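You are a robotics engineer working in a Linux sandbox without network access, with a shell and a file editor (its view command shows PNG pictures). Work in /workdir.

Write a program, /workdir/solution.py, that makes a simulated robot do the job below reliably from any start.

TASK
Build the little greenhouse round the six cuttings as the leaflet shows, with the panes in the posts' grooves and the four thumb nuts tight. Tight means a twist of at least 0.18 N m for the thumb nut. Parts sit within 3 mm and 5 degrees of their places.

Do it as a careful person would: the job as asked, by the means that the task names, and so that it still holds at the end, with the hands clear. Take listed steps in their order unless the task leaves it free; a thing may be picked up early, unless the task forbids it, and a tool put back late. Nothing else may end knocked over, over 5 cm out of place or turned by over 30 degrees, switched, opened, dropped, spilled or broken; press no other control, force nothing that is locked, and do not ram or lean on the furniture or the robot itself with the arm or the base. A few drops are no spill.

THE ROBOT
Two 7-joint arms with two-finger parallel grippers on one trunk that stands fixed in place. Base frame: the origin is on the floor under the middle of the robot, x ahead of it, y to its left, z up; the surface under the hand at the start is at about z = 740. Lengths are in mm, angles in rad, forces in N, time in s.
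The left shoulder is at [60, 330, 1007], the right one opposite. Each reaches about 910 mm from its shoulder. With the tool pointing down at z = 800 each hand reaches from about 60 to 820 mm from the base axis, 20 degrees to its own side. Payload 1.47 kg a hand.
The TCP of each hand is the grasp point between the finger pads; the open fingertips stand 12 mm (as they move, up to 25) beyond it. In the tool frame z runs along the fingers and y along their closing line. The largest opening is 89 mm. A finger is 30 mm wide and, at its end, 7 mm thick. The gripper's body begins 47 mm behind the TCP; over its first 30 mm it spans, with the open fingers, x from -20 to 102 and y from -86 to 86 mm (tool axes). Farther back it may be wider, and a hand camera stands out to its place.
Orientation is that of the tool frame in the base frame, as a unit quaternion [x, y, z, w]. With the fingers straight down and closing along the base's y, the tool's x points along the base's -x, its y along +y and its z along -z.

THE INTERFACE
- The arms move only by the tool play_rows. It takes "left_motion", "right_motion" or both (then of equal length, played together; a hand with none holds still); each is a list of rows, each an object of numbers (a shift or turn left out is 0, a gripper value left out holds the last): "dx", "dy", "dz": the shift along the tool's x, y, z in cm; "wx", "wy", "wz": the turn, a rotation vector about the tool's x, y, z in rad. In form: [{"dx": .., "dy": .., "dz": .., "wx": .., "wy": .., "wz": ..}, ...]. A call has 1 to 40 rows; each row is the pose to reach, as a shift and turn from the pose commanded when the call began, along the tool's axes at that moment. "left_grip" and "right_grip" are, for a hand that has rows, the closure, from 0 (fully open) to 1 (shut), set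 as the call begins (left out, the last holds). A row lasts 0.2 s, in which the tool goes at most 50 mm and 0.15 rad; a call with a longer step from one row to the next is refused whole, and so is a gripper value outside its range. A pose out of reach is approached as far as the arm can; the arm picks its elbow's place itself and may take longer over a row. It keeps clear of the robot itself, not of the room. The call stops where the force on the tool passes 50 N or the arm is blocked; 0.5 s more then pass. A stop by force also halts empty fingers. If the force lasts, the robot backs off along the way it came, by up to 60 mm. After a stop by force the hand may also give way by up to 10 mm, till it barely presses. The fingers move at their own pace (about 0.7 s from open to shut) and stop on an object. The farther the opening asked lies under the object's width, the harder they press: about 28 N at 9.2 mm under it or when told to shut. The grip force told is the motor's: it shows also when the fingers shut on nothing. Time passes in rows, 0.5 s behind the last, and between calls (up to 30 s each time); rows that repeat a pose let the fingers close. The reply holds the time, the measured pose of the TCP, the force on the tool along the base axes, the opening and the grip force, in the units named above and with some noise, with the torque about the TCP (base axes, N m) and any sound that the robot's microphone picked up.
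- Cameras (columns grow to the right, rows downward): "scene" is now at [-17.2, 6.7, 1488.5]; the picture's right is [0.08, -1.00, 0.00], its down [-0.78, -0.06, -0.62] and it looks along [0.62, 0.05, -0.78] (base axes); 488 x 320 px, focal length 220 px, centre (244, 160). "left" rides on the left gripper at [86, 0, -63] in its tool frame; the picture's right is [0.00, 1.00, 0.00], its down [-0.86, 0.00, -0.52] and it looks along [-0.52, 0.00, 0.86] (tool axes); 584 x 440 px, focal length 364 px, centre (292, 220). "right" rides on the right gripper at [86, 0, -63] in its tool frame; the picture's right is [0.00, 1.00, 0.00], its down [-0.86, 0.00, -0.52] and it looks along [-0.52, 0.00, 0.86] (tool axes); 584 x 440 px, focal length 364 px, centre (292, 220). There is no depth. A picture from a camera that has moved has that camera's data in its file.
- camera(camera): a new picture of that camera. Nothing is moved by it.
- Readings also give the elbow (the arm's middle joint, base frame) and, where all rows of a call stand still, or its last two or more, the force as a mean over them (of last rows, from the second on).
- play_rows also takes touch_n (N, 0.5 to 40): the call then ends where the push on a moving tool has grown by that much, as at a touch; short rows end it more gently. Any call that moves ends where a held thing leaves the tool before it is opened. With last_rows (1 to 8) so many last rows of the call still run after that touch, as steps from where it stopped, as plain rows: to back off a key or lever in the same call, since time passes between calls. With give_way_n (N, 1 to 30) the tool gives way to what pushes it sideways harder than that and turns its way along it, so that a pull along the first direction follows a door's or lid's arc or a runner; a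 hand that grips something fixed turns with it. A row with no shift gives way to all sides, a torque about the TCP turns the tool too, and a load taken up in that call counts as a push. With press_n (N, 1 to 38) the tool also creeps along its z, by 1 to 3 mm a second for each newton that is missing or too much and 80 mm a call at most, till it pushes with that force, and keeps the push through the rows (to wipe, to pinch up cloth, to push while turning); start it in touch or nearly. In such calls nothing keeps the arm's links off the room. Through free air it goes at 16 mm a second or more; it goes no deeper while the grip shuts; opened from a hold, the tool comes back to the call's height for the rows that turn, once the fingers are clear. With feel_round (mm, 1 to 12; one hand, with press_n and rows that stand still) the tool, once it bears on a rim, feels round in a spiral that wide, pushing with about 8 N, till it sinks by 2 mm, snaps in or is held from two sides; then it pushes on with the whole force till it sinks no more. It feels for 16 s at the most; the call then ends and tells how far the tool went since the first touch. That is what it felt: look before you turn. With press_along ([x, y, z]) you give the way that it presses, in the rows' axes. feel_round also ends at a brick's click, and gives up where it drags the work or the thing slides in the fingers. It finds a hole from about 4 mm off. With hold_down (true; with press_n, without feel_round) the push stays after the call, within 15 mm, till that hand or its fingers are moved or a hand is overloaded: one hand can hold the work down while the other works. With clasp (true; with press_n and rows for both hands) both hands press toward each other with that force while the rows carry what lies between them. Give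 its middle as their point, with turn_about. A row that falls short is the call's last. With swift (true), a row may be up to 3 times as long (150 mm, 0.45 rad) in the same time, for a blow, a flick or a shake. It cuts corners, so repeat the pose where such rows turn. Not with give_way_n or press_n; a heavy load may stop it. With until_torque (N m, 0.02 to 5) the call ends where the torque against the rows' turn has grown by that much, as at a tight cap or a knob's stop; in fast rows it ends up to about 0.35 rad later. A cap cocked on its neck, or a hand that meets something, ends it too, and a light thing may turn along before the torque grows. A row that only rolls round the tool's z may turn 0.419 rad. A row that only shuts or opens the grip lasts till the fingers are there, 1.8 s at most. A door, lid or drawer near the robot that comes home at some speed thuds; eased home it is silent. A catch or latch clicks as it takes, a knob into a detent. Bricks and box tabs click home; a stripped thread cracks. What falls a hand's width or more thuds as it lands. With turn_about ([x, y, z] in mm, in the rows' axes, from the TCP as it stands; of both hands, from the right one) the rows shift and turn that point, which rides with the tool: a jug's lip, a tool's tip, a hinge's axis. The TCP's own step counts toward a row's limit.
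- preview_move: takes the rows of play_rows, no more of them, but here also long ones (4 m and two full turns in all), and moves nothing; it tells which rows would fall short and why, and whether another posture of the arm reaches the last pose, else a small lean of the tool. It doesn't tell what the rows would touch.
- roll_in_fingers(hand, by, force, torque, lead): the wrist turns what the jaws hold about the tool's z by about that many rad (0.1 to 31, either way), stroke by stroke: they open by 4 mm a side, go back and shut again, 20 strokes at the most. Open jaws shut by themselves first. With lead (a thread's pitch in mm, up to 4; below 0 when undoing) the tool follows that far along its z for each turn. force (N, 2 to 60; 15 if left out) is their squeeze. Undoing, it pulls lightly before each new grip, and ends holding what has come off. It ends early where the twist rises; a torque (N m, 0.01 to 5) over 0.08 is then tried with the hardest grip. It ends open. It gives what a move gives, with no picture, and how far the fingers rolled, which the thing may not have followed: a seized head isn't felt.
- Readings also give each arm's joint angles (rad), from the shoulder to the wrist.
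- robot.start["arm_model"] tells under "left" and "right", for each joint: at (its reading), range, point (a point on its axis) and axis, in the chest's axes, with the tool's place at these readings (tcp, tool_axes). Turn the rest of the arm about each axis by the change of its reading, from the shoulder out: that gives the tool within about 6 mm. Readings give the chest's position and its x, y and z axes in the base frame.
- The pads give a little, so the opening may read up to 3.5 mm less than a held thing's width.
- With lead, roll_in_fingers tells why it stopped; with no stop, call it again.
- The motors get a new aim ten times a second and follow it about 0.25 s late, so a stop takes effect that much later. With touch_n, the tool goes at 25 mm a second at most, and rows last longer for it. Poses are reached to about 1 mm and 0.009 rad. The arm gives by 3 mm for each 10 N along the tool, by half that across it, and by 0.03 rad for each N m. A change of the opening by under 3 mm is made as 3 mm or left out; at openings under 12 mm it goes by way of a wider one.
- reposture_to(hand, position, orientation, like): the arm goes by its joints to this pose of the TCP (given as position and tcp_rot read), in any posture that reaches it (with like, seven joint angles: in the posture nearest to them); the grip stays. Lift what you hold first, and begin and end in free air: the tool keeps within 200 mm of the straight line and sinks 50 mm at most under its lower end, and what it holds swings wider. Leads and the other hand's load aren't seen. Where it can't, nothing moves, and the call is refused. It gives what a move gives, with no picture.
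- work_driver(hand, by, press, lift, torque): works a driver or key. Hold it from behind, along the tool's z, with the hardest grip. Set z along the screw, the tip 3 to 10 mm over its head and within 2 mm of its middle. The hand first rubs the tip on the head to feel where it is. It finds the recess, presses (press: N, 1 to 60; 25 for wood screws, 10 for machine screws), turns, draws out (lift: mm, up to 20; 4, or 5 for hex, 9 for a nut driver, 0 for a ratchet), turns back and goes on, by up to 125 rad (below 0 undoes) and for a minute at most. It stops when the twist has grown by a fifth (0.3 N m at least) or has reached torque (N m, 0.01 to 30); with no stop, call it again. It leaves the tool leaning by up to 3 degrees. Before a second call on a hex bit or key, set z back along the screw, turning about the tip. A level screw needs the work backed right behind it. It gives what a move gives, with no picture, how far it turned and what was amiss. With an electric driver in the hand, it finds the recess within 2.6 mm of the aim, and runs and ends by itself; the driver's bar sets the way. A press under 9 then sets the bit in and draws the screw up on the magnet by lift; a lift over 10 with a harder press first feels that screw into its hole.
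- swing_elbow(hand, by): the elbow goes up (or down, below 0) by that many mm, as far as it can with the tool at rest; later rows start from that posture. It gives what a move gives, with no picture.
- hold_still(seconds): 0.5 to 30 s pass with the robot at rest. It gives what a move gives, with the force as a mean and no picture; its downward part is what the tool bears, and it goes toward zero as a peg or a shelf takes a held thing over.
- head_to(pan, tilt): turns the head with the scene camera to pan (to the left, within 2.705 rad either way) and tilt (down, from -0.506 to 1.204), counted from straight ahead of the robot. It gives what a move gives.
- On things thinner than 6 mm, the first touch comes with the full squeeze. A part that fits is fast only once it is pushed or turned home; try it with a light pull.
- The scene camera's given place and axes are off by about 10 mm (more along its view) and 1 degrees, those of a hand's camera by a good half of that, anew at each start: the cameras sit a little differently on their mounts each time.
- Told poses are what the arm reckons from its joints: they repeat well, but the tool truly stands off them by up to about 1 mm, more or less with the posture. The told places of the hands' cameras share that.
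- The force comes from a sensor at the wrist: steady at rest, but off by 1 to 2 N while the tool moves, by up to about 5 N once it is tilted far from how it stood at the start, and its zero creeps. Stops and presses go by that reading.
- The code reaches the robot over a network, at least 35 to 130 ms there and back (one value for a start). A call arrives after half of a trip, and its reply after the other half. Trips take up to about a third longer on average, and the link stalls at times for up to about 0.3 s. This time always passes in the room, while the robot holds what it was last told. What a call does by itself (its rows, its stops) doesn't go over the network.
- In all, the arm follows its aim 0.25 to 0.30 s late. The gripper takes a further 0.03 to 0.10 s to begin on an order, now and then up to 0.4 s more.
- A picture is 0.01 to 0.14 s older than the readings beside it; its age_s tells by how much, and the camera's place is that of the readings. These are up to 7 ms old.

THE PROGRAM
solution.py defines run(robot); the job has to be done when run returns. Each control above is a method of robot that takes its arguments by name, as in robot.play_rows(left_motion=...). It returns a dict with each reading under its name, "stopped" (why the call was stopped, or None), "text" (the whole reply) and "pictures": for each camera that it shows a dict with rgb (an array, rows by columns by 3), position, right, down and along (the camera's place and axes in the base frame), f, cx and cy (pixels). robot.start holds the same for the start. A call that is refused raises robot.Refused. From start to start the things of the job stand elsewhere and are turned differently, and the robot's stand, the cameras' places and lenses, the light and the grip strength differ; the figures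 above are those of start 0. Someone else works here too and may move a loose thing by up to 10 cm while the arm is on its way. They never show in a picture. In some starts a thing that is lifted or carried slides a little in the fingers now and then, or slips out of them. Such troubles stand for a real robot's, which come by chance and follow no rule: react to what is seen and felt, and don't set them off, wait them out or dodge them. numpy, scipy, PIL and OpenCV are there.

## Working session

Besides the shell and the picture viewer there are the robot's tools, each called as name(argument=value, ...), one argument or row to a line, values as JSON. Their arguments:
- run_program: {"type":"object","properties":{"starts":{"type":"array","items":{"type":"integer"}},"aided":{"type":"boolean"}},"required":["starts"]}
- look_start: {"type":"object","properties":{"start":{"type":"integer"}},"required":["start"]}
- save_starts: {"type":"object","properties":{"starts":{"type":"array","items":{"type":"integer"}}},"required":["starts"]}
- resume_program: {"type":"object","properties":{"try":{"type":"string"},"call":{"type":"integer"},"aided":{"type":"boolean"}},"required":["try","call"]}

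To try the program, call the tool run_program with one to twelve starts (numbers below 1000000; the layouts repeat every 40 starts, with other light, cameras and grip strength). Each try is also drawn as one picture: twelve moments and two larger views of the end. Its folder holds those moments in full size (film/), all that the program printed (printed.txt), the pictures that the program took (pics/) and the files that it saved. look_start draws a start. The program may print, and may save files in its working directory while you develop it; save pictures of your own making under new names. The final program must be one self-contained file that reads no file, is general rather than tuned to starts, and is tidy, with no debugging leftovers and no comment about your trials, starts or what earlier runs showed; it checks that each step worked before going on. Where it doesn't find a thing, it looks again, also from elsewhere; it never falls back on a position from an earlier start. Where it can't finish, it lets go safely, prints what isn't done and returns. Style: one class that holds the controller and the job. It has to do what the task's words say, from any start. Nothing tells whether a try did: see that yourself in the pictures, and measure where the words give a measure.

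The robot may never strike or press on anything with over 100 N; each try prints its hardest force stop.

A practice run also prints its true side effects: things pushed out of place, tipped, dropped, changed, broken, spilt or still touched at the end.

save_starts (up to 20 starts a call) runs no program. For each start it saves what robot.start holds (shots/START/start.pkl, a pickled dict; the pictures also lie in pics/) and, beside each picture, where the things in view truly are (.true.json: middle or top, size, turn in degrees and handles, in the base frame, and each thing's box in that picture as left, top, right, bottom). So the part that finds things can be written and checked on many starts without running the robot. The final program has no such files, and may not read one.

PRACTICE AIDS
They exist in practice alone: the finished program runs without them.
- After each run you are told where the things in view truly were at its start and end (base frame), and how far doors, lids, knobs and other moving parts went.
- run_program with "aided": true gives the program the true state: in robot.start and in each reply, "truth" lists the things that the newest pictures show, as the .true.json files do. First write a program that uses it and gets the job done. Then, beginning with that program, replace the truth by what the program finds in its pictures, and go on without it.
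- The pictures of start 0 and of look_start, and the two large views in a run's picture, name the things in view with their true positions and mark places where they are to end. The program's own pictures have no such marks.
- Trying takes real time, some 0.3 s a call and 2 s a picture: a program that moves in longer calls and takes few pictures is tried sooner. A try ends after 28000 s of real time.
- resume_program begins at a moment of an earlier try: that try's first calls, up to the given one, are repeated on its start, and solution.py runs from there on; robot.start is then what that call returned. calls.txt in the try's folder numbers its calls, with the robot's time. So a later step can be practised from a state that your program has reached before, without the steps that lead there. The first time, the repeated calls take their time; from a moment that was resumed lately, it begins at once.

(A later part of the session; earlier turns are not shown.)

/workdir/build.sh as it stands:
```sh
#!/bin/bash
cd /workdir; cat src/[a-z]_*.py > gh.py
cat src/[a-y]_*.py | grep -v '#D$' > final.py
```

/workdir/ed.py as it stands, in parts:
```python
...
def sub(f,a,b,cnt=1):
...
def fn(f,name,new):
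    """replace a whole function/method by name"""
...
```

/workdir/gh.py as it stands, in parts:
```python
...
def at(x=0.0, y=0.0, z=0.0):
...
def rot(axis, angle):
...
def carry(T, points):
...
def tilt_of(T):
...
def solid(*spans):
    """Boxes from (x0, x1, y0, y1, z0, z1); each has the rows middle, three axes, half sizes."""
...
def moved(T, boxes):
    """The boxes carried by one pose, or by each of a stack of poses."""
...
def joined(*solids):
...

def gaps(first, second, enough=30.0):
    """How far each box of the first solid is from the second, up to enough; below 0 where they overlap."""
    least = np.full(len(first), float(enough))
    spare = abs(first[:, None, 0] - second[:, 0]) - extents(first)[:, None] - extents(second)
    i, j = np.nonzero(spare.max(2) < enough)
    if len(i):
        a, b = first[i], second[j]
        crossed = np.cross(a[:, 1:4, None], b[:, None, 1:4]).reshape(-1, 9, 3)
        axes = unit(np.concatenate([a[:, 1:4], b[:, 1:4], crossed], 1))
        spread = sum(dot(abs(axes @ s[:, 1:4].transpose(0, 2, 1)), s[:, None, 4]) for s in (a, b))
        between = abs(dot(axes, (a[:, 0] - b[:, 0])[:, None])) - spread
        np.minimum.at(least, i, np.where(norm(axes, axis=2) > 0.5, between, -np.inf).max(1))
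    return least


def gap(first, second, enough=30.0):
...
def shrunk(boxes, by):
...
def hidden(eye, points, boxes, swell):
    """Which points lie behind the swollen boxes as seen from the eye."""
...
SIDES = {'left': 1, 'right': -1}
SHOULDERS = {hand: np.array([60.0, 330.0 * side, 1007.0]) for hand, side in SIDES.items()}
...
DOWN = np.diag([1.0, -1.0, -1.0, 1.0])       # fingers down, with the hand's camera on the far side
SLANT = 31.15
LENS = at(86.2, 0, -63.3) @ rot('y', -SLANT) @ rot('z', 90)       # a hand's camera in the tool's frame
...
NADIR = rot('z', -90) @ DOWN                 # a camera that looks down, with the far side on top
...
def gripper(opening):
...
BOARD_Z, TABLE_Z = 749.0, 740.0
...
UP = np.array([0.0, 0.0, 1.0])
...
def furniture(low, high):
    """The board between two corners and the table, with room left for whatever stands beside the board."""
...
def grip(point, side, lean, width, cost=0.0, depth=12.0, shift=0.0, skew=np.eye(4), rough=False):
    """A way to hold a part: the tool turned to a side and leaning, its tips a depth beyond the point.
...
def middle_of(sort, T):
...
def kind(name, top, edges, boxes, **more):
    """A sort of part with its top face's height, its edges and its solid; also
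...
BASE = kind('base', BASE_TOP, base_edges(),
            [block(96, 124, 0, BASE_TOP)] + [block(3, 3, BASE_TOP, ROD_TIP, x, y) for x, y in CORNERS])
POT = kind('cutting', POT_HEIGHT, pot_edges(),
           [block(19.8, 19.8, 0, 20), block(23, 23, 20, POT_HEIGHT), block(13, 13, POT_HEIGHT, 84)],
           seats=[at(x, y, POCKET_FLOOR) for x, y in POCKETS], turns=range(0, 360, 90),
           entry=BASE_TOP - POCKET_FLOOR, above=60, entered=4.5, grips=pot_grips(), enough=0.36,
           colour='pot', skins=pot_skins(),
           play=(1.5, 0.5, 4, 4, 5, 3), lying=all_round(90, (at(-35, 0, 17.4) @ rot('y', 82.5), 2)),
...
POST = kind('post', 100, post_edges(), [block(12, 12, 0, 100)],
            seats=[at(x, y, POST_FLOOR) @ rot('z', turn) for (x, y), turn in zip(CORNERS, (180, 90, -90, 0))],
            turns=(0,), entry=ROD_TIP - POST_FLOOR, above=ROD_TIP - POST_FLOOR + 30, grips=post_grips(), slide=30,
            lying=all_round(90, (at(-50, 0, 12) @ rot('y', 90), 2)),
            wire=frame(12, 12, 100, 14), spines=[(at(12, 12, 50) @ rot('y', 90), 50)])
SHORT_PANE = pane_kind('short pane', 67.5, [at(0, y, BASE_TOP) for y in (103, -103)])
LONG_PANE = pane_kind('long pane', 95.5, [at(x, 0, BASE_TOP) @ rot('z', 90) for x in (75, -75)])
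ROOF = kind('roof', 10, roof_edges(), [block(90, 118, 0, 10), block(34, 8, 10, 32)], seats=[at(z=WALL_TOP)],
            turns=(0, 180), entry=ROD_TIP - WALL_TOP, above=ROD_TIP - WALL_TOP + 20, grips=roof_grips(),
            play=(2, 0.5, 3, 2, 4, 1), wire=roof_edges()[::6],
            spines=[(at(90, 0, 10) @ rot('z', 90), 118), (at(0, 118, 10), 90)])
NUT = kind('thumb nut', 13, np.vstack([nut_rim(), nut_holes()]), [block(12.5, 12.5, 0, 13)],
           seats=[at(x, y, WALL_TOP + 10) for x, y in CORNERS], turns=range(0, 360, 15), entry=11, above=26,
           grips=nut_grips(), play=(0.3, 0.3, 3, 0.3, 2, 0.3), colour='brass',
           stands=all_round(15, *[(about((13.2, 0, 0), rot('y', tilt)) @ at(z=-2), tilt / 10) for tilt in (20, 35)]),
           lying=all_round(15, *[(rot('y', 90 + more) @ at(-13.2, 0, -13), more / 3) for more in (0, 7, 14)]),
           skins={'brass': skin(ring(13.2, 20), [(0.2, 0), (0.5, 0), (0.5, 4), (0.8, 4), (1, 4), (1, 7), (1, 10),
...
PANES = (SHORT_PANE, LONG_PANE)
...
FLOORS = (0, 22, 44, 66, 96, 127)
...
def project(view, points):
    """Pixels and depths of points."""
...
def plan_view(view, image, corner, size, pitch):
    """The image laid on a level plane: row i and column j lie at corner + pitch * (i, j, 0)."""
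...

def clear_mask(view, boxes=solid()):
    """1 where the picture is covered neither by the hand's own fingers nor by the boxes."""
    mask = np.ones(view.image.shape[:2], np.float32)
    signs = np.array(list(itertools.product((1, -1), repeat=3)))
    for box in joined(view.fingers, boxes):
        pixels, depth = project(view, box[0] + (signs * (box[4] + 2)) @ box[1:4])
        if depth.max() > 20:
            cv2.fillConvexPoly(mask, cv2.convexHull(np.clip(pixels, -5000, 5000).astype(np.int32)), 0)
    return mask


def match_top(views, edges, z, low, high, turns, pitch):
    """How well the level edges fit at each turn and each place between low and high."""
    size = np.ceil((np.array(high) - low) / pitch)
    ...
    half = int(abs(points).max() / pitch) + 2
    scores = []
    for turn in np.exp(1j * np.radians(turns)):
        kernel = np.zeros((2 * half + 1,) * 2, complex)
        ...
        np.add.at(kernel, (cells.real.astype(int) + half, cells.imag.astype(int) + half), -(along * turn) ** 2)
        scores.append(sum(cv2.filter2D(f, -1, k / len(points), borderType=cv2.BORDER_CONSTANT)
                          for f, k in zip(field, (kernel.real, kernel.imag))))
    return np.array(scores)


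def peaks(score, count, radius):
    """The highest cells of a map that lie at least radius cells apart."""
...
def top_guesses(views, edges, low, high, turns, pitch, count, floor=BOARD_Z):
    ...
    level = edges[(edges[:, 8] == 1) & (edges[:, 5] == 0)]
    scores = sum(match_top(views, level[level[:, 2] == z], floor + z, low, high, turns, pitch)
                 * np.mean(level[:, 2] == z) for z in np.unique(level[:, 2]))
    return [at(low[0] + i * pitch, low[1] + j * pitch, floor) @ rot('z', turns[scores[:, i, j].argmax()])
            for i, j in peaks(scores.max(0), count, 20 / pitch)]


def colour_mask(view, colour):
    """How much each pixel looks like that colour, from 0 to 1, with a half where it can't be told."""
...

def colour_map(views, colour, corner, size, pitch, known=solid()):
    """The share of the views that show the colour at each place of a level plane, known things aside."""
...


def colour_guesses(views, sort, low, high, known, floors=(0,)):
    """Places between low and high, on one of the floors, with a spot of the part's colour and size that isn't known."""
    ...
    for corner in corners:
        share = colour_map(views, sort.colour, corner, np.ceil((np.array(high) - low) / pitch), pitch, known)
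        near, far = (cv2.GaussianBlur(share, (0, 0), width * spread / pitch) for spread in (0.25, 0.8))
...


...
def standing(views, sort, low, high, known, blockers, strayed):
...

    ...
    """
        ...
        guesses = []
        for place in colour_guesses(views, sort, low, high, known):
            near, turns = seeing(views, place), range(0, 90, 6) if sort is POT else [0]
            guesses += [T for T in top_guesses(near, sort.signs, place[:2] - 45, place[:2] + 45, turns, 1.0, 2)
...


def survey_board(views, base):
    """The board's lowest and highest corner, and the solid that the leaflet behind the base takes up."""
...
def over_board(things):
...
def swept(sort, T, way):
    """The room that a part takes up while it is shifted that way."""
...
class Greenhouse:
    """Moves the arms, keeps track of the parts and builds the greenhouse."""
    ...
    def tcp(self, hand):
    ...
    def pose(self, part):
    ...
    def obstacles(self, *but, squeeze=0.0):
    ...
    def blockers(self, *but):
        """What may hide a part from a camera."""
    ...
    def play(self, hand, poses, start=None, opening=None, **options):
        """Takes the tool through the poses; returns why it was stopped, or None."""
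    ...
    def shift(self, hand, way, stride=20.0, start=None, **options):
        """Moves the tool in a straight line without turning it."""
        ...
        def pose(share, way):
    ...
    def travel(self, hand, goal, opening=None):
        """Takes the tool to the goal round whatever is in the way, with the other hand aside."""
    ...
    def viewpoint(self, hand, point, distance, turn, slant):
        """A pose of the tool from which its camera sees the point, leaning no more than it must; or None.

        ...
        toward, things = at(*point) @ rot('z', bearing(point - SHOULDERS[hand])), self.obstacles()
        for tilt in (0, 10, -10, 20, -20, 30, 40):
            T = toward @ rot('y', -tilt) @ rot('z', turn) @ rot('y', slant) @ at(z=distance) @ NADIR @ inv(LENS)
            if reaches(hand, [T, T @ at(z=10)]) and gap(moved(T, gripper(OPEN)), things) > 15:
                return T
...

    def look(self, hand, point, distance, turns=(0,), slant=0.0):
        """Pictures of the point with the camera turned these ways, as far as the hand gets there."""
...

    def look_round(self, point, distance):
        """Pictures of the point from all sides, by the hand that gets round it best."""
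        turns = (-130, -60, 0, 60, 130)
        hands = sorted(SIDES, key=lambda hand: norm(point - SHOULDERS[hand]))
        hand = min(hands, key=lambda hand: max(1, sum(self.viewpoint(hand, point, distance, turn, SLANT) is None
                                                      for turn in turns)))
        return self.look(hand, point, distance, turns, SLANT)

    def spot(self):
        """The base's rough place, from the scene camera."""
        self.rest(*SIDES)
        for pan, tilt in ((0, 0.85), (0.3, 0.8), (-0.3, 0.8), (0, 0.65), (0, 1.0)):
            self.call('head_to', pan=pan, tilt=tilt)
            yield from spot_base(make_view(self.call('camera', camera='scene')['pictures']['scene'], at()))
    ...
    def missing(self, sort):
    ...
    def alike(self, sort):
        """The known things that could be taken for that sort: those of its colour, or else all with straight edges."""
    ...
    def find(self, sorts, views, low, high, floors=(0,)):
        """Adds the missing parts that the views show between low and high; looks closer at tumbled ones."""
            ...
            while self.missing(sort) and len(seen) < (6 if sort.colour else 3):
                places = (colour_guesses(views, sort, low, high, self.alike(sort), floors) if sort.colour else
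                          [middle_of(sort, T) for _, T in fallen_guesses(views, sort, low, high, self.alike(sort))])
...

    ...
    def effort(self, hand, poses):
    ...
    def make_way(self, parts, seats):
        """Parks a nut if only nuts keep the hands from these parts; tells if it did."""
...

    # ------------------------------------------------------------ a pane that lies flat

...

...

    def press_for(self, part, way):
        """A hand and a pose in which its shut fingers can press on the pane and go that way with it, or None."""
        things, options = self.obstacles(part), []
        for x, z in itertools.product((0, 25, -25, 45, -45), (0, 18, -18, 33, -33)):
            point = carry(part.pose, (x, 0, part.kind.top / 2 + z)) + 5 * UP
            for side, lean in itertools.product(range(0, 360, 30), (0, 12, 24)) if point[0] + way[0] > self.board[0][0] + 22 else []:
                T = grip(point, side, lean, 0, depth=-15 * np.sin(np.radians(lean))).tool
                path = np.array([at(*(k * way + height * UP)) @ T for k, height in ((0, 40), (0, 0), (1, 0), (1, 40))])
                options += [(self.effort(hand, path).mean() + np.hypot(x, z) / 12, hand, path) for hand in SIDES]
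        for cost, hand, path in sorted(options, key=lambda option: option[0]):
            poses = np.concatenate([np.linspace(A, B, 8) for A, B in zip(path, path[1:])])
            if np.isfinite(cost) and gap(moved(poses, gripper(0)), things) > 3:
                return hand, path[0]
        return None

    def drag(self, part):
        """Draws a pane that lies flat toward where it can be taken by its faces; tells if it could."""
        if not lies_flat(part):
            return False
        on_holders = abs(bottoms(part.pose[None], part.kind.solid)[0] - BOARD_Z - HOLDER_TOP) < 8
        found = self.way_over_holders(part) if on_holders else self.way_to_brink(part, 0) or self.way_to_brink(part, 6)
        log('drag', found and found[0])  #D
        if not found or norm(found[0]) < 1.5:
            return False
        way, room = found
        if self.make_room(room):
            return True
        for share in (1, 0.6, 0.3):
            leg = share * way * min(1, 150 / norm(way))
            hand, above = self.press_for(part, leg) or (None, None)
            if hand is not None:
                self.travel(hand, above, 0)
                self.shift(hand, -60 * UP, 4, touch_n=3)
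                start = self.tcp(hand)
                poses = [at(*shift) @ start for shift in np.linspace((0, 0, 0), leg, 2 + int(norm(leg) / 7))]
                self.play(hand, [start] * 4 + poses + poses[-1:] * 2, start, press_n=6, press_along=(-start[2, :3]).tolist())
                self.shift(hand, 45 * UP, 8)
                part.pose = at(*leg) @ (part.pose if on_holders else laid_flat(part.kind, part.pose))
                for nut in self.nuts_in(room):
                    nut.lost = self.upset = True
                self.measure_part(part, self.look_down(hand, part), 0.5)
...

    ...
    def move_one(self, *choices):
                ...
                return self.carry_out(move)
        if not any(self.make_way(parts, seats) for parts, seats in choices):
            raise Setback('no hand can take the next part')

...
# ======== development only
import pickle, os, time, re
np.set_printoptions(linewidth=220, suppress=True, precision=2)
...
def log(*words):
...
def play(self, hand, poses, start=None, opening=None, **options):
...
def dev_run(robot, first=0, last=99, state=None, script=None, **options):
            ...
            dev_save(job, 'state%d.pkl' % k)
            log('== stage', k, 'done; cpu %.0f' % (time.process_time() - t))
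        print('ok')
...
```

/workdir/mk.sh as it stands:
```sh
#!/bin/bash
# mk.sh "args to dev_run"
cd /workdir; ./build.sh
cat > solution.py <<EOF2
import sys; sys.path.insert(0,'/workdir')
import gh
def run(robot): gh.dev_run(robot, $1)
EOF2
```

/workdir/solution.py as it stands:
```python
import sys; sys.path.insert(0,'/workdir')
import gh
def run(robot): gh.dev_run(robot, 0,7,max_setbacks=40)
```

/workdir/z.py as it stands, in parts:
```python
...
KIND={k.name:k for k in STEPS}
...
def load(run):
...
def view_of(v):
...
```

View /workdir/v/a.png

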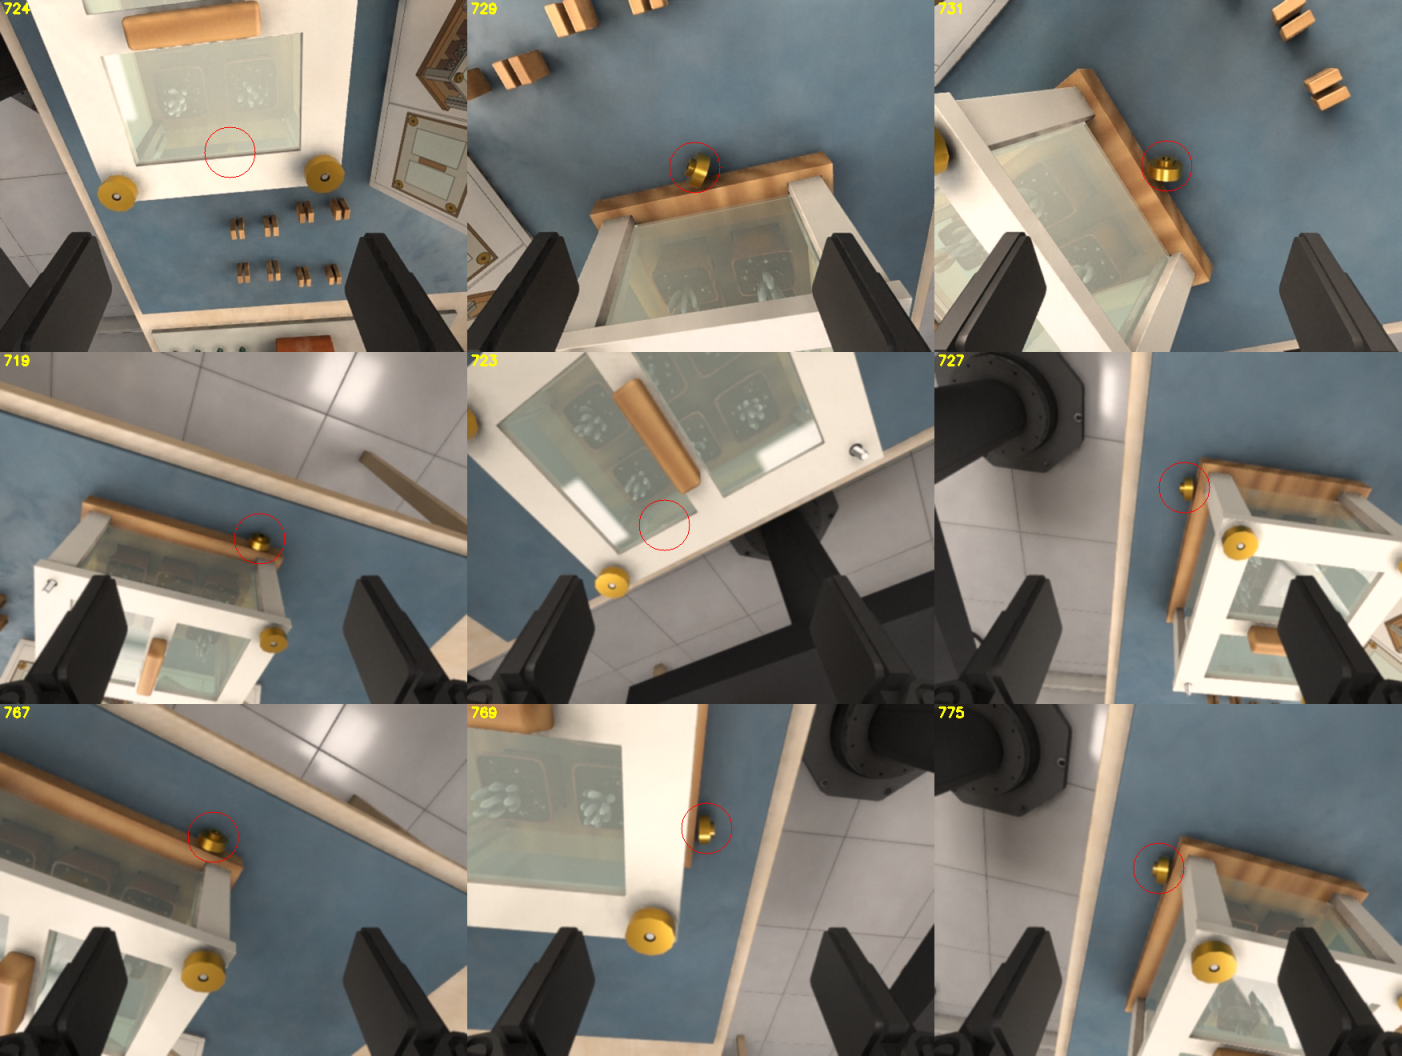

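```bash
cd /workdir; cat > p5.py <<'EOF'
from ed import *
# ---- sight
sub(C,'''    signs = np.array(list(itertools.product((1, -1), repeat=3)))
    for box in joined(view.fingers, boxes):
        pixels, depth = project(view, box[0] + (signs * (box[4] + 2)) @ box[1:4])
        if depth.max() > 20:
            cv2.fillConvexPoly(mask, cv2.convexHull(np.clip(pixels, -5000, 5000).astype(np.int32)), 0)
    return mask
''','''    for corners in corners_of(shrunk(joined(view.fingers, boxes), -2)):
        pixels, depth = project(view, corners)
        if depth.max() > 20:
            blank_out(mask, pixels)
    return mask


def open_ground(view, blockers, corner, size, pitch):
    """1 where no blocker stands between the camera and a level plane, which is laid out as in plan_view."""
    mask, eye = np.ones(np.int32(size), np.float32), view.pose[:3, 3]
    for corners in corners_of(blockers):
        if corners[:, 2].max() > corner[2]:
            stretch = (eye[2] - corner[2]) / np.clip(eye[2] - corners[:, 2:], 20, eye[2] - corner[2])
            blank_out(mask, (eye + (corners - eye) * stretch - corner)[:, 1::-1] / pitch)
    return mask
''')
sub(C,'''def clear_mask(''','''def blank_out(mask, pixels):
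    cv2.fillConvexPoly(mask, cv2.convexHull(np.clip(pixels, -5000, 5000).astype(np.int32, order='C')), 0)


def clear_mask(''')
sub(A,'''def gaps(first''','''def corners_of(boxes):
    signs = np.array(list(itertools.product((1, -1), repeat=3)))
    return boxes[:, :1] + (signs * boxes[:, 4:]) @ boxes[:, 1:4]


def gaps(first''')
fn(C,'colour_map','''
def colour_map(views, colour, corner, size, pitch, known=solid(), blockers=solid()):
    """The share of the views that show the colour at each place of a level plane, known things and hidden places aside."""
    total = cover = 0
    for view in views:
        clear, seen = clear_mask(view, known), open_ground(view, blockers, corner, size, pitch)
        total = total + seen * plan_view(view, colour_mask(view, colour) * clear, corner, size, pitch)
        cover = cover + seen * plan_view(view, clear, corner, size, pitch)
    return total / np.maximum(cover, 1)
''')
sub(C,"def colour_guesses(views, sort, low, high, known, floors=(0,)):","def colour_guesses(views, sort, low, high, known, blockers, floors=(0,)):")
sub(C,"np.ceil((np.array(high) - low) / pitch), pitch, known)","np.ceil((np.array(high) - low) / pitch), pitch, known, blockers)")
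sub(C,"colour_guesses(views, sort, low, high, known):\n","colour_guesses(views, sort, low, high, known, blockers):\n")
sub(J,"colour_guesses(views, sort, low, high, self.alike(sort), floors)","colour_guesses(views, sort, low, high, self.alike(sort), self.blockers(), floors)")
EOF
python3 p5.py; ./build.sh; cat z.py | head -40; cat > t32.py <<'EOF'
from z import *
for run,groups,true in (('53:373',((719,721,723,725,727),range(730,764),(767,769,771,773,775)),(515,102,761)),('53:360',((716,718,720,724,726),(729,731)),(603,-73,761))):
    V=load(run)
    for g in groups:
        vs=[view_of(V[n]) for n in g if n in V]; v=V[[n for n in g if n in V][0]]
        bl=joined(moved(v['base'],BASE.solid),*[moved(P,KIND[k].solid) for k,P,s in v['parts'] if 'pane' not in k])
        kn=joined(*[moved(P,KIND[k].solid) for k,P,s in v['parts'] if 'nut' in k])
        t=np.array(true,float)
        for b in (solid(),bl):
            print(run,g[0],len(vs),[(p-t).round() for p in colour_guesses(vs,NUT,t[:2]-170,t[:2]+170,kn,b,FLOORS)][:5])
EOF
python3 t32.py
```

```text
import sys,glob,cv2,numpy as np,pickle,json
from types import SimpleNamespace
import gh
from gh import *
KIND={k.name:k for k in STEPS}
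def rundir(run):
    a,b=(run.split(':')+[''])[:2]; return glob.glob('/workdir/runs/%03d_*%s'%(int(a),b))[0]
def load(run):
    d=rundir(run); V=[]
    with open(d+'/views.pkl','rb') as f:
        while True:
            try: V.append(pickle.load(f))
            except EOFError: break
    P=sorted(p for p in glob.glob(d+'/pics/*.png') if 'scene' not in p and not p.split('/')[-1].startswith('000'))
    P=sorted(P,key=lambda p:int(p.split('/')[-1].split('_')[0]))[-len(V):]
    for v,p in zip(V,P): v['file']=p
    return {v['n']:v for v in V}
def view_of(v):
    rgb=cv2.imread(v['file'])[:,:,::-1]; j=json.load(open(v['file'][:-3]+'json'))
    j=dict(j); j['rgb']=rgb
    for a,b in (('focal','f'),):
        if a in j: j[b]=j[a]
    w=make_view(j,at(),v.get('balance',1)); w.pose=v['pose']; w.tool=v['tool']; w.fingers=moved(w.tool,fingers(v['w'])); w.raw=rgb; w.rec=v
    return w
def crop(w,centre,half,zoom,items=(),pts=()):
    cx,cy=np.round(centre).astype(int); hx,hy=half
    im=cv2.warpAffine(np.ascontiguousarray(w.raw),np.array([[zoom,0,(hx-cx+0.5)*zoom-0.5],[0,zoom,(hy-cy+0.5)*zoom-0.5]],float),(2*hx*zoom,2*hy*zoom),flags=cv2.INTER_CUBIC)
    allp=[(p,(0,255,0)) for p in pts]
    for edges,T in items:
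        P,_,_,s=facing(w.pose[:3,3],edges,T); allp+=[(p,(255,0,0)) for p in P[s]]
    for p,c in allp:
        u=(project(w,np.array(p,float))[0]-[cx-hx,cy-hy]+0.5)*zoom-0.5
        if abs(u).max()<3000: cv2.circle(im,tuple(np.round(u*16).astype(int).tolist()),20,c,-1,cv2.LINE_AA,4)
    return im
def sheet(ims,c=4,name='a'):
    ims=list(ims)
    while len(ims)%c and len(ims)>c: ims.append(0*ims[0])
    cv2.imwrite('/workdir/v/%s.png'%name,np.vstack([np.hstack(ims[i:i+c]) for i in range(0,len(ims),c)])[:,:,::-1])
def studies(pat):
    for f in sorted(glob.glob('/workdir/runs/%s/study*.pkl'%pat)):
53:373 719 5 [array([ 4.,  2., -2.])]
53:373 719 5 [array([ 2.,  2., -2.])]
53:373 730 17 [array([ 2.,  0., -2.]), array([  6.,  68., 125.])]
53:373 730 17 [array([ 2.,  0., -2.]), array([  6.,  68., 125.])]
53:373 767 5 [array([ 2.,  0., -2.])]
53:373 767 5 [array([ 2.,  0., -2.])]
53:360 716 5 [array([-2.,  4., -2.]), array([-136.,  118.,   20.]), array([-34.,  36., 125.])]
53:360 716 5 [array([-2.,  4., -2.]), array([-34.,  36., 125.])]
53:360 729 2 [array([-2.,  4., -2.]), array([ 34.,  24., 125.]), array([38., 78., 94.]), array([  8., -28.,  64.]), array([-80., 160.,  20.])]
53:360 729 2 [array([-2.,  4., -2.]), array([ 34.,  24., 125.]), array([  8., -28.,  64.]), array([-26.,  26., 125.])]
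```

```bash
cd /workdir; cat > p6.py <<'EOF'
from ed import *
sub(J,'''        for tilt in (0, 10, -10, 20, -20, 30, 40):
            T = toward @ rot('y', -tilt) @ rot('z', turn) @ rot('y', slant) @ at(z=distance) @ NADIR @ inv(LENS)
''','''        for tilt, more in itertools.product((0, 10, -10, 20, -20, 30, 40), (0, 30, 60)):
            T = toward @ rot('y', -tilt) @ rot('z', turn) @ rot('y', slant) @ at(z=distance + more) @ NADIR @ inv(LENS)
''')
fn(J,'look_round','''
    def look_round(self, point, distance):
        """Pictures of the point from five sides, by the hand that gets round it best; sides that hide it are left out."""
        blockers, tours = shrunk(self.blockers(), 2), []
        for hand in sorted(SIDES, key=lambda hand: norm(point - SHOULDERS[hand])):
            poses = {turn: self.viewpoint(hand, point, distance, turn, SLANT) for turn in range(-132, 133, 22)}
            turns = [turn for turn, T in poses.items() if T is not None]
            free = [turn for turn in turns if not hidden((poses[turn] @ LENS)[:3, 3], point[None], blockers, 0)[0]]
            tours += [(hand, free, min(len(free), 10)), (hand, turns, min(len(turns), 10) / 4)]
        hand, turns, _ = max(tours, key=lambda tour: tour[2])
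        chosen = np.unique(np.round(np.linspace(0, len(turns) - 1, min(5, len(turns)))))
        return self.look(hand, point, distance, [turns[int(k)] for k in chosen], SLANT)
''')
fn(J,'press_for','''
    def press_for(self, part, way):
        """A hand and a pose in which its shut fingers can press on the part and go that way with it, or None."""
        things, middle, options = self.obstacles(part), middle_of(part.kind, part.pose), []
        if part.kind in PANES:
            points = [carry(part.pose, (x, 0, part.kind.top / 2 + z)) + 5 * UP
                      for x, z in itertools.product((0, 25, -25, 45, -45), (0, 18, -18, 33, -33))]
            points = [point for point in points if point[0] + way[0] > self.board[0][0] + 22]
        else:
            points = [middle + (middle[2] - BOARD_Z) * UP]
        for point, side, lean in itertools.product(points, range(0, 360, 30), (0, 12, 24, 36, -15, -30)):
            T = grip(point, side, lean, 0, depth=-4 * np.sin(np.radians(abs(lean))), shift=11 * np.sign(lean)).tool
            path = np.array([at(*(k * way + height * UP)) @ T for k, height in ((0, 40), (0, 0), (1, 0), (1, 40))])
            options += [(self.effort(hand, path).mean() + norm(point - middle) / 12, hand, path) for hand in SIDES]
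        for cost, hand, path in sorted(options, key=lambda option: option[0]):
            poses = np.concatenate([np.linspace(A, B, 8) for A, B in zip(path, path[1:])])
            if np.isfinite(cost) and gap(moved(poses, gripper(0)), things) > 3:
                return hand, path[0]
        return None

    def draw(self, part, way, force):
        """Presses a fingertip on the part and draws it that way; tells if a hand could get at it."""
        hand, above = self.press_for(part, way) or (None, None)
        if hand is not None:
            self.travel(hand, above, 0)
            self.shift(hand, -60 * UP, 4, touch_n=3)
            start = self.tcp(hand)
            poses = [at(*shift) @ start for shift in np.linspace((0, 0, 0), way, 2 + int(norm(way) / 7))]
            self.play(hand, [start] * 4 + poses + poses[-1:] * 2, start, press_n=force, press_along=(-start[2, :3]).tolist())
            log('  drawn', way, start[:3, 3], (self.tcp(hand) - start)[:3, 3], tilt_of(start @ DOWN), self.now[hand + '_wrist_force'])  #D
            self.shift(hand, 45 * UP, 8)
        return hand

    def draw_out(self, part):
        """Draws a part that no hand can take to where it has more room; tells if it could."""
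        if part.kind is not NUT and (part.kind in (*PANES, ROOF) or tilt_of(part.pose) < 45):
            return False
        things, middle, (low, high) = over_board(self.obstacles(part)), middle_of(part.kind, part.pose), self.board

        def merit(way):
            room = gaps(swept(part.kind, part.pose, way), things, 45).reshape(-1, len(part.kind.solid)).min(1)
            inside = min(*((middle + way)[:2] - low), *(high - (middle + way)[:2]))
            return min(room[-1], inside - 15) - norm(way) / 8 if room.min() > min(room[0], 3) - 1.5 else -np.inf

        ways = [length * rot('z', turn)[:3, 0] for turn in range(0, 360, 15) for length in (25, 50, 80, 120)]
        for way in [way for way in sorted(ways, key=merit, reverse=True) if merit(way) > -5][:40]:
            if self.draw(part, way, 3):
                part.pose, part.lost, self.upset = at(*way) @ part.pose, True, True
                return True
        return False
''')
sub(J,'''            hand, above = self.press_for(part, leg) or (None, None)
            if hand is not None:
                self.travel(hand, above, 0)
                self.shift(hand, -60 * UP, 4, touch_n=3)
                start = self.tcp(hand)
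                poses = [at(*shift) @ start for shift in np.linspace((0, 0, 0), leg, 2 + int(norm(leg) / 7))]
                self.play(hand, [start] * 4 + poses + poses[-1:] * 2, start, press_n=6, press_along=(-start[2, :3]).tolist())
                self.shift(hand, 45 * UP, 8)
''','''            hand = self.draw(part, leg, 6)
            if hand is not None:
''')
sub(J,'''        if not any(self.make_way(parts, seats) for parts, seats in choices):
            raise''','''        if not any(self.make_way(parts, seats) or any(map(self.draw_out, parts)) for parts, seats in choices):
            raise''')
sub(J,'''"""Presses a fingertip on the part and draws it that way; tells if a hand could get at it."""''','''"""Presses a fingertip on the part and draws it that way; returns the hand, or None if none gets at it."""''')
sub(J,"# ------------------------------------------------------------ a pane that lies flat","# ------------------------------------------------------------ parts that can't be taken where they lie")
# top_guesses with less memory
sub(C,'''    """How well the level edges fit at each turn and each place between low and high."""''','''    """Yields for each turn how well the level edges fit at each place between low and high."""''')
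sub(C,'''    scores = []
    for turn in np.exp(1j * np.radians(turns)):''','''    for turn in np.exp(1j * np.radians(turns)):''')
sub(C,'''        scores.append(sum(cv2.filter2D(f, -1, k / len(points), borderType=cv2.BORDER_CONSTANT)
                          for f, k in zip(field, (kernel.real, kernel.imag))))
    return np.array(scores)
''','''        yield sum(cv2.filter2D(f, -1, k, borderType=cv2.BORDER_CONSTANT) for f, k in zip(field, (kernel.real, kernel.imag)))
''')
sub(C,'''    scores = sum(match_top(views, level[level[:, 2] == z], floor + z, low, high, turns, pitch)
                 * np.mean(level[:, 2] == z) for z in np.unique(level[:, 2]))
    return [at(low[0] + i * pitch, low[1] + j * pitch, floor) @ rot('z', turns[scores[:, i, j].argmax()])
            for i, j in peaks(scores.max(0), count, 20 / pitch)]
''','''    faces = [match_top(views, level[level[:, 2] == z], floor + z, low, high, turns, pitch) for z in np.unique(level[:, 2])]
    best, best_turn = np.float32(-np.inf), np.int16(0)
    for turn, score in zip(turns, map(sum, zip(*faces))):
        best, best_turn = np.maximum(score, best), np.where(score > best, np.int16(turn), best_turn)
    return [at(low[0] + i * pitch, low[1] + j * pitch, floor) @ rot('z', float(best_turn[i, j]))
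            for i, j in peaks(best, count, 20 / pitch)]
''')
sub(Z,"'done; cpu %.0f' % (time.process_time() - t))","'done; cpu %.0f' % (time.process_time() - t), 'MB', resource.getrusage(0).ru_maxrss >> 10)")
sub(Z,"import pickle, os, time, re","import pickle, os, time, re, resource")
EOF
python3 p6.py; ./build.sh; cat > t33.py <<'EOF'
import resource,time
from z import *
M=lambda t:print(t,resource.getrusage(0).ru_maxrss>>10,round(time.process_time()),flush=True)
M('import')
V=load('53:377'); N=sorted(V); print(N)
vs=[view_of(V[n]) for n in N[:1]+N[5:11]+N[15:]]; M('views %d'%len(vs))
j=Greenhouse(SimpleNamespace(start={})); j.base=j.base_home=V[N[-1]]['base']
low, high, leaflet = survey_board(vs, j.base); j.board, j.fixtures = (low, high), joined(leaflet, furniture(low, high)); M('board')
low, high = j.board[0] - 45, j.board[1] + 95; low[1]-=50
j.study=lambda *a:None
for k in (ROOF, POST, LONG_PANE, SHORT_PANE, POT, NUT):
    gh.log=lambda *a:None
    j.find([k],vs,low,high); M('%s %d'%(k.name,j.missing(k)))
EOF
python3 t33.py
```

```text
import 108 2
[9, 11, 13, 15, 17, 19, 21, 23, 25, 27, 30, 32, 34, 36, 38, 42, 44, 46, 48, 50]
views 12 226 2
board 236 2
roof 0 259 5
post 0 301 6
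long pane 0 301 9
short pane 0 301 12
cutting 0 301 12
thumb nut 0 301 13
```

```bash
cd /workdir; cat >> exp.py <<'EOF'

def e14(job):
    job.now = job.robot.start
    for p in job.parts:
        if p.seat is None and p.kind is NUT: p.lost=True
    job.upset=True
EOF
cat > mkr.sh <<'EOF'
#!/bin/bash
# mkr.sh runA runB ... : a stub that picks the end state of whichever of these runs is resumed
cd /workdir; ./build.sh
EOF
./mk.sh "6,7,state='/workdir/runs/053_start360/end.pkl',script='e14(job)',max_setbacks=40"
```

```text
(no output)
```

resume_program(
  try="053_start360",
  call=736,
  aided=true,
)

```text
start 360: the program ran to its end; ended at 2894 s after 284 calls; force stops 0; side effects: none; picture: runs/054_start360/film.png
truly, at the start (base frame, mm): cocoon cutting middle [448.0, -222.0, 791.0], turned -71.0 degrees; cocoon cutting middle [605.0, -443.0, 773.0], turned -92.0 degrees; cocoon cutting middle [647.0, -115.0, 791.0], turned -80.0 degrees; cocoon cutting middle [451.0, -321.0, 791.0], turned -171.0 degrees; cocoon cutting middle [535.0, -281.0, 791.0], turned 105.0 degrees; cocoon cutting middle [782.0, -262.0, 791.0], turned -102.0 degrees; corner post middle [480.0, 470.0, 799.0], turned 0.0 degrees; corner post middle [480.0, 408.0, 799.0], turned -180.0 degrees; corner post middle [480.0, 346.0, 799.0], turned -90.0 degrees; corner post middle [480.0, 284.0, 799.0], turned 90.0 degrees; long pane middle [735.0, -235.0, 796.0], turned -90.0 degrees; long pane middle [690.0, -235.0, 796.0], turned -90.0 degrees; short pane middle [645.0, -235.0, 796.0], turned -90.0 degrees; short pane middle [600.0, -235.0, 796.0], turned -90.0 degrees; greenhouse roof middle [645.0, 451.0, 765.0], turned -118.0 degrees; thumb nut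 middle [402.0, 78.0, 751.0], turned 154.0 degrees
truly, at the end (base frame, mm): cocoon cutting middle [583.0, 66.0, 805.0], turned -90.0 degrees; cocoon cutting middle [646.0, 65.0, 805.0], turned -90.0 degrees; cocoon cutting middle [646.0, 123.0, 805.0], turned 0.0 degrees; cocoon cutting middle [585.0, 124.0, 805.0], turned 0.0 degrees; cocoon cutting middle [647.0, 8.0, 805.0], turned 90.0 degrees; cocoon cutting middle [584.0, 7.0, 805.0], turned 0.0 degrees; corner post middle [541.0, 169.0, 816.0], turned -90.0 degrees; corner post middle [540.0, -38.0, 816.0], turned 0.0 degrees; long pane middle [691.0, 67.0, 818.0], turned -90.0 degrees; long pane middle [541.0, 67.0, 818.0], turned -90.0 degrees; short pane middle [616.0, 169.0, 818.0], turned 0.0 degrees; short pane middle [615.0, -38.0, 818.0], turned 180.0 degrees; greenhouse roof middle [616.0, 66.0, 882.0], turned -90.0 degrees; thumb nut middle [540.0, 169.0, 882.0], turned -176.0 degrees; thumb nut middle [540.0, -37.0, 882.0], turned 16.0 degrees; thumb nut middle [690.0, 168.0, 882.0], turned 63.0 degrees
ok
calls 1020
```

```bash
cd /workdir; ./mk.sh "6,7,state='/workdir/runs/053_start373/end.pkl',script='e14(job)',max_setbacks=40"
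```

```text
(no output)
```

resume_program(
  try="053_start373",
  call=987,
  aided=true,
)

```text
start 373: the program ran to its end; ended at 2736 s after 513 calls; force stops 0; side effects: gh post2 on the floor; picture: runs/055_start373/film.png
truly, at the start (base frame, mm): cocoon cutting middle [467.0, -261.0, 791.0], turned -77.0 degrees; cocoon cutting middle [508.0, -137.0, 791.0], turned 12.0 degrees; cocoon cutting middle [509.0, -492.0, 772.0], turned -163.0 degrees; cocoon cutting middle [653.0, -407.0, 791.0], turned 158.0 degrees; cocoon cutting middle [569.0, -271.0, 791.0], turned -169.0 degrees; cocoon cutting middle [561.0, -369.0, 791.0], turned 123.0 degrees; corner post middle [530.0, 420.0, 799.0], turned 0.0 degrees; corner post middle [530.0, 358.0, 799.0], turned -180.0 degrees; corner post middle [530.0, 296.0, 799.0], turned -90.0 degrees; corner post middle [530.0, 234.0, 799.0], turned 90.0 degrees; long pane middle [785.0, -285.0, 796.0], turned -90.0 degrees; long pane middle [740.0, -285.0, 796.0], turned -90.0 degrees; short pane middle [695.0, -285.0, 796.0], turned -90.0 degrees; short pane middle [650.0, -285.0, 796.0], turned -90.0 degrees; greenhouse roof middle [743.0, 379.0, 765.0], turned -95.0 degrees; thumb nut middle [463.0, -4.0, 755.0], turned 46.0 degrees
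truly, at the end (base frame, mm): cocoon cutting middle [670.0, -7.0, 807.0], turned -88.0 degrees; cocoon cutting middle [610.0, -3.0, 805.0], turned 2.0 degrees; cocoon cutting middle [668.0, 56.0, 805.0], turned 92.0 degrees; cocoon cutting middle [673.0, -59.0, 805.0], turned 3.0 degrees; cocoon cutting middle [611.0, -61.0, 805.0], turned -88.0 degrees; cocoon cutting middle [606.0, 54.0, 805.0], turned -178.0 degrees; corner post middle [570.0, -109.0, 816.0], turned 3.0 degrees; corner post middle [540.0, 335.0, 799.0], turned -178.0 degrees; corner post middle [336.0, 227.0, 12.0], turned -53.0 degrees; corner post middle [720.0, -103.0, 821.0], turned 131.0 degrees; long pane middle [813.0, -301.0, 796.0], turned -88.0 degrees; long pane middle [769.0, -326.0, 796.0], turned -88.0 degrees; short pane middle [732.0, -190.0, 765.0], turned -141.0 degrees; short pane middle [679.0, -305.0, 796.0], turned -88.0 degrees; greenhouse roof middle [753.0, 365.0, 765.0], turned -93.0 degrees; thumb nut middle [483.0, -28.0, 755.0], turned 47.0 degrees
Setback: the base is not where it was
Setback: the base is not where it was
Setback: the base is not where it was
Setback: the base is not where it was
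Setback: the base is not where it was
Setback: a thumb nut slipped out
Setback: the base is not where it was
Setback: the base is not where it was
Setback: the base is not where it was
Setback: the base is not where it was
Setback: the base is not where it was
Setback: the base is not where it was
Setback: the base is not where it was
Setback: the base is not where it was
Setback: the base is not where it was
Setback: the base is not where it was
Setback: a thumb nut slipped out
Setback: a thumb nut slipped out
FAILED Setback('a thumb nut slipped out')
calls 1500
```

```bash
cd /workdir; for d in runs/054_* runs/055_*; do echo == $d; grep -E "DROP|TRUE|SETBACK|move|add|study|drawn|parked|SLIP|at seat|short|stage|Error" $d/log.txt | cut -c1-170 | tail -32; done
```

```text
== runs/054_start360
740 2035s TRUE [([603.0, -73.0, 761.0], -127.0, 90)]
762 2070s  study thumb nut 5 [2.13 -138.25 9.62] 0.68 0.48
762 2070s  add thumb nut True [8.48 -142.96 12.71] 90.46 err [0.4 1. 1.] yaw -0 tilt 90/90
767 2118s  drawn [-12.94 -48.3 0.] [604. -69.6 800.8] [-13.9 -48.7 -4.1] 14.79 [0.1, 0.2, 0.9]
773 2130s TRUE [([598.0, -82.0, 761.0], -118.0, 90)]
798 2176s  study thumb nut 5 [-4.33 -145.25 9.76] 0.65 0.56
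798 2176s  add thumb nut True [3.61 -150.88 13.16] 89.72 err [-0.1 1.2 1.4] yaw -0 tilt 90/90
803 2223s  drawn [-35.36 -35.36 0.] [599.3 -77.8 801.1] [-35. -35.2 -4.6] 14.87 [0.1, 0.1, 1.0]
809 2235s TRUE [([598.0, -82.0, 761.0], -119.0, 90)]
835 2285s  study thumb nut 5 [-3.95 -146.3 9.7] 0.69 0.57
835 2285s  add thumb nut True [3.37 -151.25 13.09] 89.87 err [-0.1 1. 1.4] yaw 0 tilt 90/90
840 2331s  drawn [-35.36 -35.36 0.] [598.2 -78.1 801.1] [-36.3 -34.1 -3.] 15.19 [0.2, 0.0, 0.9]
846 2343s TRUE [([592.0, -92.0, 761.0], 54.0, 90)]
874 2401s  study thumb nut 5 [-9.96 -156.58 9.68] 0.67 0.51
874 2401s  add thumb nut True [-2.89 -161.38 12.99] 90.09 err [0.1 1.6 1.3] yaw 0 tilt 90/90
877 2443s  drawn [-35.36 -35.36 0.] [593. -90.4 798.4] [-35.7 -35.2 -2.5] 0.11 [-0.6, -0.3, 0.5]
882 2452s TRUE [([579.0, -108.0, 761.0], 50.0, 90)]
907 2502s  study thumb nut 5 [-24.25 -172.54 9.64] 0.70 0.66
907 2502s  add thumb nut True [-16.12 -177.92 11.32] 90.16 err [0.1 1.1 -0.3] yaw -0 tilt 90/90
907 2502s move thumb nut right park 90 lean 135 33.55 6.50 [-16.12 -177.92 11.32] 90.16 [-85.57 240.08 12.84]
924 2563s  parked -1.47
932 2580s TRUE [([521.0, 306.0, 761.0], -90.0, 90)]
954 2619s  study thumb nut 5 [-79.58 239.76 9.61] 0.70 0.45
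954 2619s  add thumb nut True [-85.97 239.57 12.86] 90.06 err [-0.3 0.8 1.2] yaw 0 tilt 90/90
954 2619s move thumb nut left park 35 lean 60 15.85 8.00 [-85.97 239.57 12.86] 90.06 [-86.96 238.68 5.55]
969 2668s  parked -1.81
972 2671s move thumb nut left seat lean 0 3.20 0.00 [-88.25 240.21 -0.34] 0.01 [-74.99 103. 126.61]
1004 2872s == stage 6 done; cpu 333 MB 256
1020 2894s == stage 7 done; cpu 0 MB 256
== runs/055_start373
1272 2286s  parked -0.54
1281 2303s move thumb nut right seat lean 0 3.85 0.00 [-75.49 -210.11 -0.71] 0.02 [-75.08 -102.94 126.27]
1297 2334s SETBACK the base is not where it was
1301 2343s  parked -0.38
1310 2357s move thumb nut right seat lean 0 3.87 0.00 [-74.88 -212.32 -0.73] 0.01 [-75.08 -102.94 126.27]
1326 2390s SETBACK the base is not where it was
1330 2398s  parked -0.37
1339 2412s move thumb nut right seat lean 0 3.83 0.00 [-75.77 -211.41 -0.68] 0.02 [-75.08 -102.94 126.27]
1354 2444s SETBACK the base is not where it was
1358 2452s  parked -0.60
1366 2465s move thumb nut right seat lean 0 3.84 0.00 [-73.65 -211.09 -0.7] 0.00 [-75.08 -102.94 126.27]
1382 2497s SETBACK the base is not where it was
1386 2506s  parked 0.51
1395 2523s move thumb nut right seat lean 0 3.80 0.00 [-75.81 -211.4 -0.62] 0.03 [-75.08 -102.94 126.27]
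1410 2554s SETBACK the base is not where it was
1414 2562s  parked -0.55
1423 2576s move thumb nut right seat lean 0 3.90 0.00 [-75.4 -211.07 -0.76] 0.02 [-75.08 -102.94 126.27]
1437 2607s SETBACK the base is not where it was
1441 2617s  parked -0.36
1449 2630s move thumb nut right seat lean 0 3.86 0.00 [-75.5 -211.42 -0.72] 0.01 [-75.08 -102.94 126.27]
1465 2663s SETBACK the base is not where it was
1466 2667s SLIP thumb nut [591.44 -203.46 811.72] since 17.40 from [546.54 -198.16 748.3]
1466 2667s SETBACK a thumb nut slipped out
1474 2681s TRUE []
1488 2712s  add thumb nut True [-37.97 -200.77 -1.22] 0.01 err far
1488 2712s move thumb nut right seat lean 0 4.36 0.00 [-37.97 -200.77 -1.22] 0.01 [-75.08 -102.94 126.27]
1500 2736s SLIP thumb nut [572.27 -197.64 764.93] since 5.40 from [583.99 -186.86 747.84]
1500 2736s SETBACK a thumb nut slipped out
    stage()
    self.move_one(*[(group, self.free_seats(group[0].kind)) for group in groups])
  File "/workdir/gh.py", line 2311, in move_one
    return self.carry_out(move)
```

```bash
cd /workdir; sed -i 's/self.draw(part, way, 3)/self.draw(part, way, 4.5)/' src/e_job.py; n=$(grep -n "does not go into" runs/053_start399/log.txt | head -1 | cut -d: -f1); awk -v n=$n 'NR<n+70' runs/053_start399/log.txt | grep -E "move|probe|enter|  end|grip|SETBACK|confirm|shut|parked" | tail -62 | cut -c1-135
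```

```text
462 882s move long pane right seat lean -5 3.52 1.73 [198.98 -299.66 1.17] 0.10 [-75. 0.77 23.3]
476 907s  shut 3.50 [0.15 0. -1.19] [-3.0, -0.5, 1.2]
479 913s  grip long pane 0.72 [-0. 0.13 -0.] [0.35 0. -0.1]
479 913s  end 180 -140 -50 0 0.99102944 [0. 0. 0.] -0.20
480 919s  probe 0 0 0 5000
492 935s  enter blocked -0.10 [-0.1 -0.9 3.2] at 108.56
493 936s  probe -2 0 0 1899
506 954s  enter free
514 968s  confirm long pane 0.73 [-0. 0.11 -0.07] [0.54 -0.13 -0.03] err [0.1 0.5 -0.7] yaw 0 tilt 1/0
514 968s move long pane right seat lean 0 13.05 10.97 [243.79 -299.23 0.56] 0.12 [74.99 -1.03 22.73]
525 984s  shut 4.00 [0.01 0.54 -1.01] [-1.1, -0.5, -0.1]
528 990s  grip long pane 0.32 [-0. 0.29 0.] [-0.05 -0. 0.02]
528 990s  end 40 -60 -50 0 0.5195585 [0. 0. 0.] -4.20
529 993s  probe 0 0 0 5000
541 1011s  enter blocked 4.25 [-0.4 -1.5 3.4] at 87.31
542 1012s  probe -2 0 0 1940
553 1028s  enter blocked 3.87 [-0.3 -0.5 1.8] at 82.77
554 1030s  probe 0 1.20 0 1003
560 1036s  enter blocked -8.69 [-0.2 -0.7 1.4] at 106.75
561 1038s  probe 0 -1.20 0 679
574 1055s  enter blocked 2.94 [-0.5 -2.8 3.1] at 104.38
577 1061s  grip long pane 0.64 [-0. 0.04 -0.] [0.05 0. -0.02]
577 1061s  end 40 -40 -50 0 0.97257495 [-3.42 -0. -1.25] 1.00
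578 1064s  probe 0 0 0 5000
589 1080s  enter blocked 1.39 [0.2 -0.3 1.7] at 81.65
590 1081s  probe -2 0 0 2269
601 1096s  enter blocked 2.04 [-0.6 -0.7 3.] at 104.81
602 1098s  probe -4 0 0 1200
614 1114s  enter blocked 1.84 [0.2 -0.4 3.7] at 65.57
615 1116s  probe 0 -1.20 0 789
627 1130s  enter blocked -6.56 [-0.1 -0.6 2.1] at 106.81
630 1135s  grip long pane 0.44 [-0. -0.01 -0.] [0.16 0. -0.05]
630 1135s  end 40 -40 -50 0 0.9795068 [0.47 -0. 0.53] -3.00
631 1138s  probe 0 0 0 5000
645 1157s  enter blocked 3.66 [-0.1 -0.5 3.] at 106.71
646 1159s  probe -4 0 0 2451
659 1177s  enter blocked 3.62 [-0.6 -1.2 3.5] at 95.66
660 1178s  probe -6 0 0 1186
673 1196s  enter blocked 3.86 [-0.2 -0.5 3.3] at 82.17
674 1198s  probe 0 -1.20 0 783
685 1210s  enter blocked -5.76 [0.2 -0.2 2.] at 137.03
686 1212s SETBACK a long pane does not go into its grooves
691 1231s  parked 0.87
719 1289s move long pane right seat lean 0 1.79 0.73 [106.49 -306.03 0.76] 0.00 [75. 0.48 22.76]
730 1310s  shut 3.20 [-0.58 -0.25 -0.03] [-1.9, -0.3, -0.5]
734 1322s  grip long pane 0.65 [-0. 0.15 -0.] [0.29 -0. -0.11]
734 1322s  end 40 -60 -50 0 0.4622726 [-1. 0. -0.5] -0.20
735 1326s  probe 0 0 0 5000
748 1345s  enter free
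754 1357s  confirm long pane 0.85 [-0. -0. -1.51] [0.99 -0.01 -0.12] err [0.4 -0.8 -2.6] yaw 0 tilt 1/0
754 1357s move roof left seat lean 5 1.34 0.00 [152.44 299.77 0.88] 0.18 [0. 0. 117.97]
768 1380s  shut 16.00 [-0.08 -0.93 0.18] [0.6, 0.3, 1.1]
771 1389s  grip roof 0.77 [-0.02 0.13 -0.02] [-0. -0.19 -0.06]
773 1391s  grip roof 0.79 [-0.01 -0.01 -0.01] [-0.01 0.01 0.]
775 1395s  enter None 8.29 [0.2, -0.9, -1.8]
780 1403s  grip roof 0.71 [-0.54 -0.49 1.11] [-1.17 -0. 0.03]
785 1414s  confirm roof 0.81 [0.39 0.69 0.02] [0.14 0.02 0.29] err [0.8 -0. -1.] yaw -0 tilt 0/0
785 1414s move thumb nut right seat lean 0 2.36 0.00 [-40.97 -198.76 1.03] 0.01 [-75.74 102.45 127.99]
795 1436s  shut 26.90 [-0.1 -0.69 -0.99] [0.2, -0.4, -0.3]
796 1436s  grip thumb nut 0.78 [-0.14 -0. -0.] [0. -0. 0.]
800 1450s  grip thumb nut 0.83 [-0.01 0.03 0.03] [-0.02 -0.1 -0.]
802 1452s  grip thumb nut 0.83 [-0.01 0.01 0.05] [-0.01 -0.16 -0.]
```

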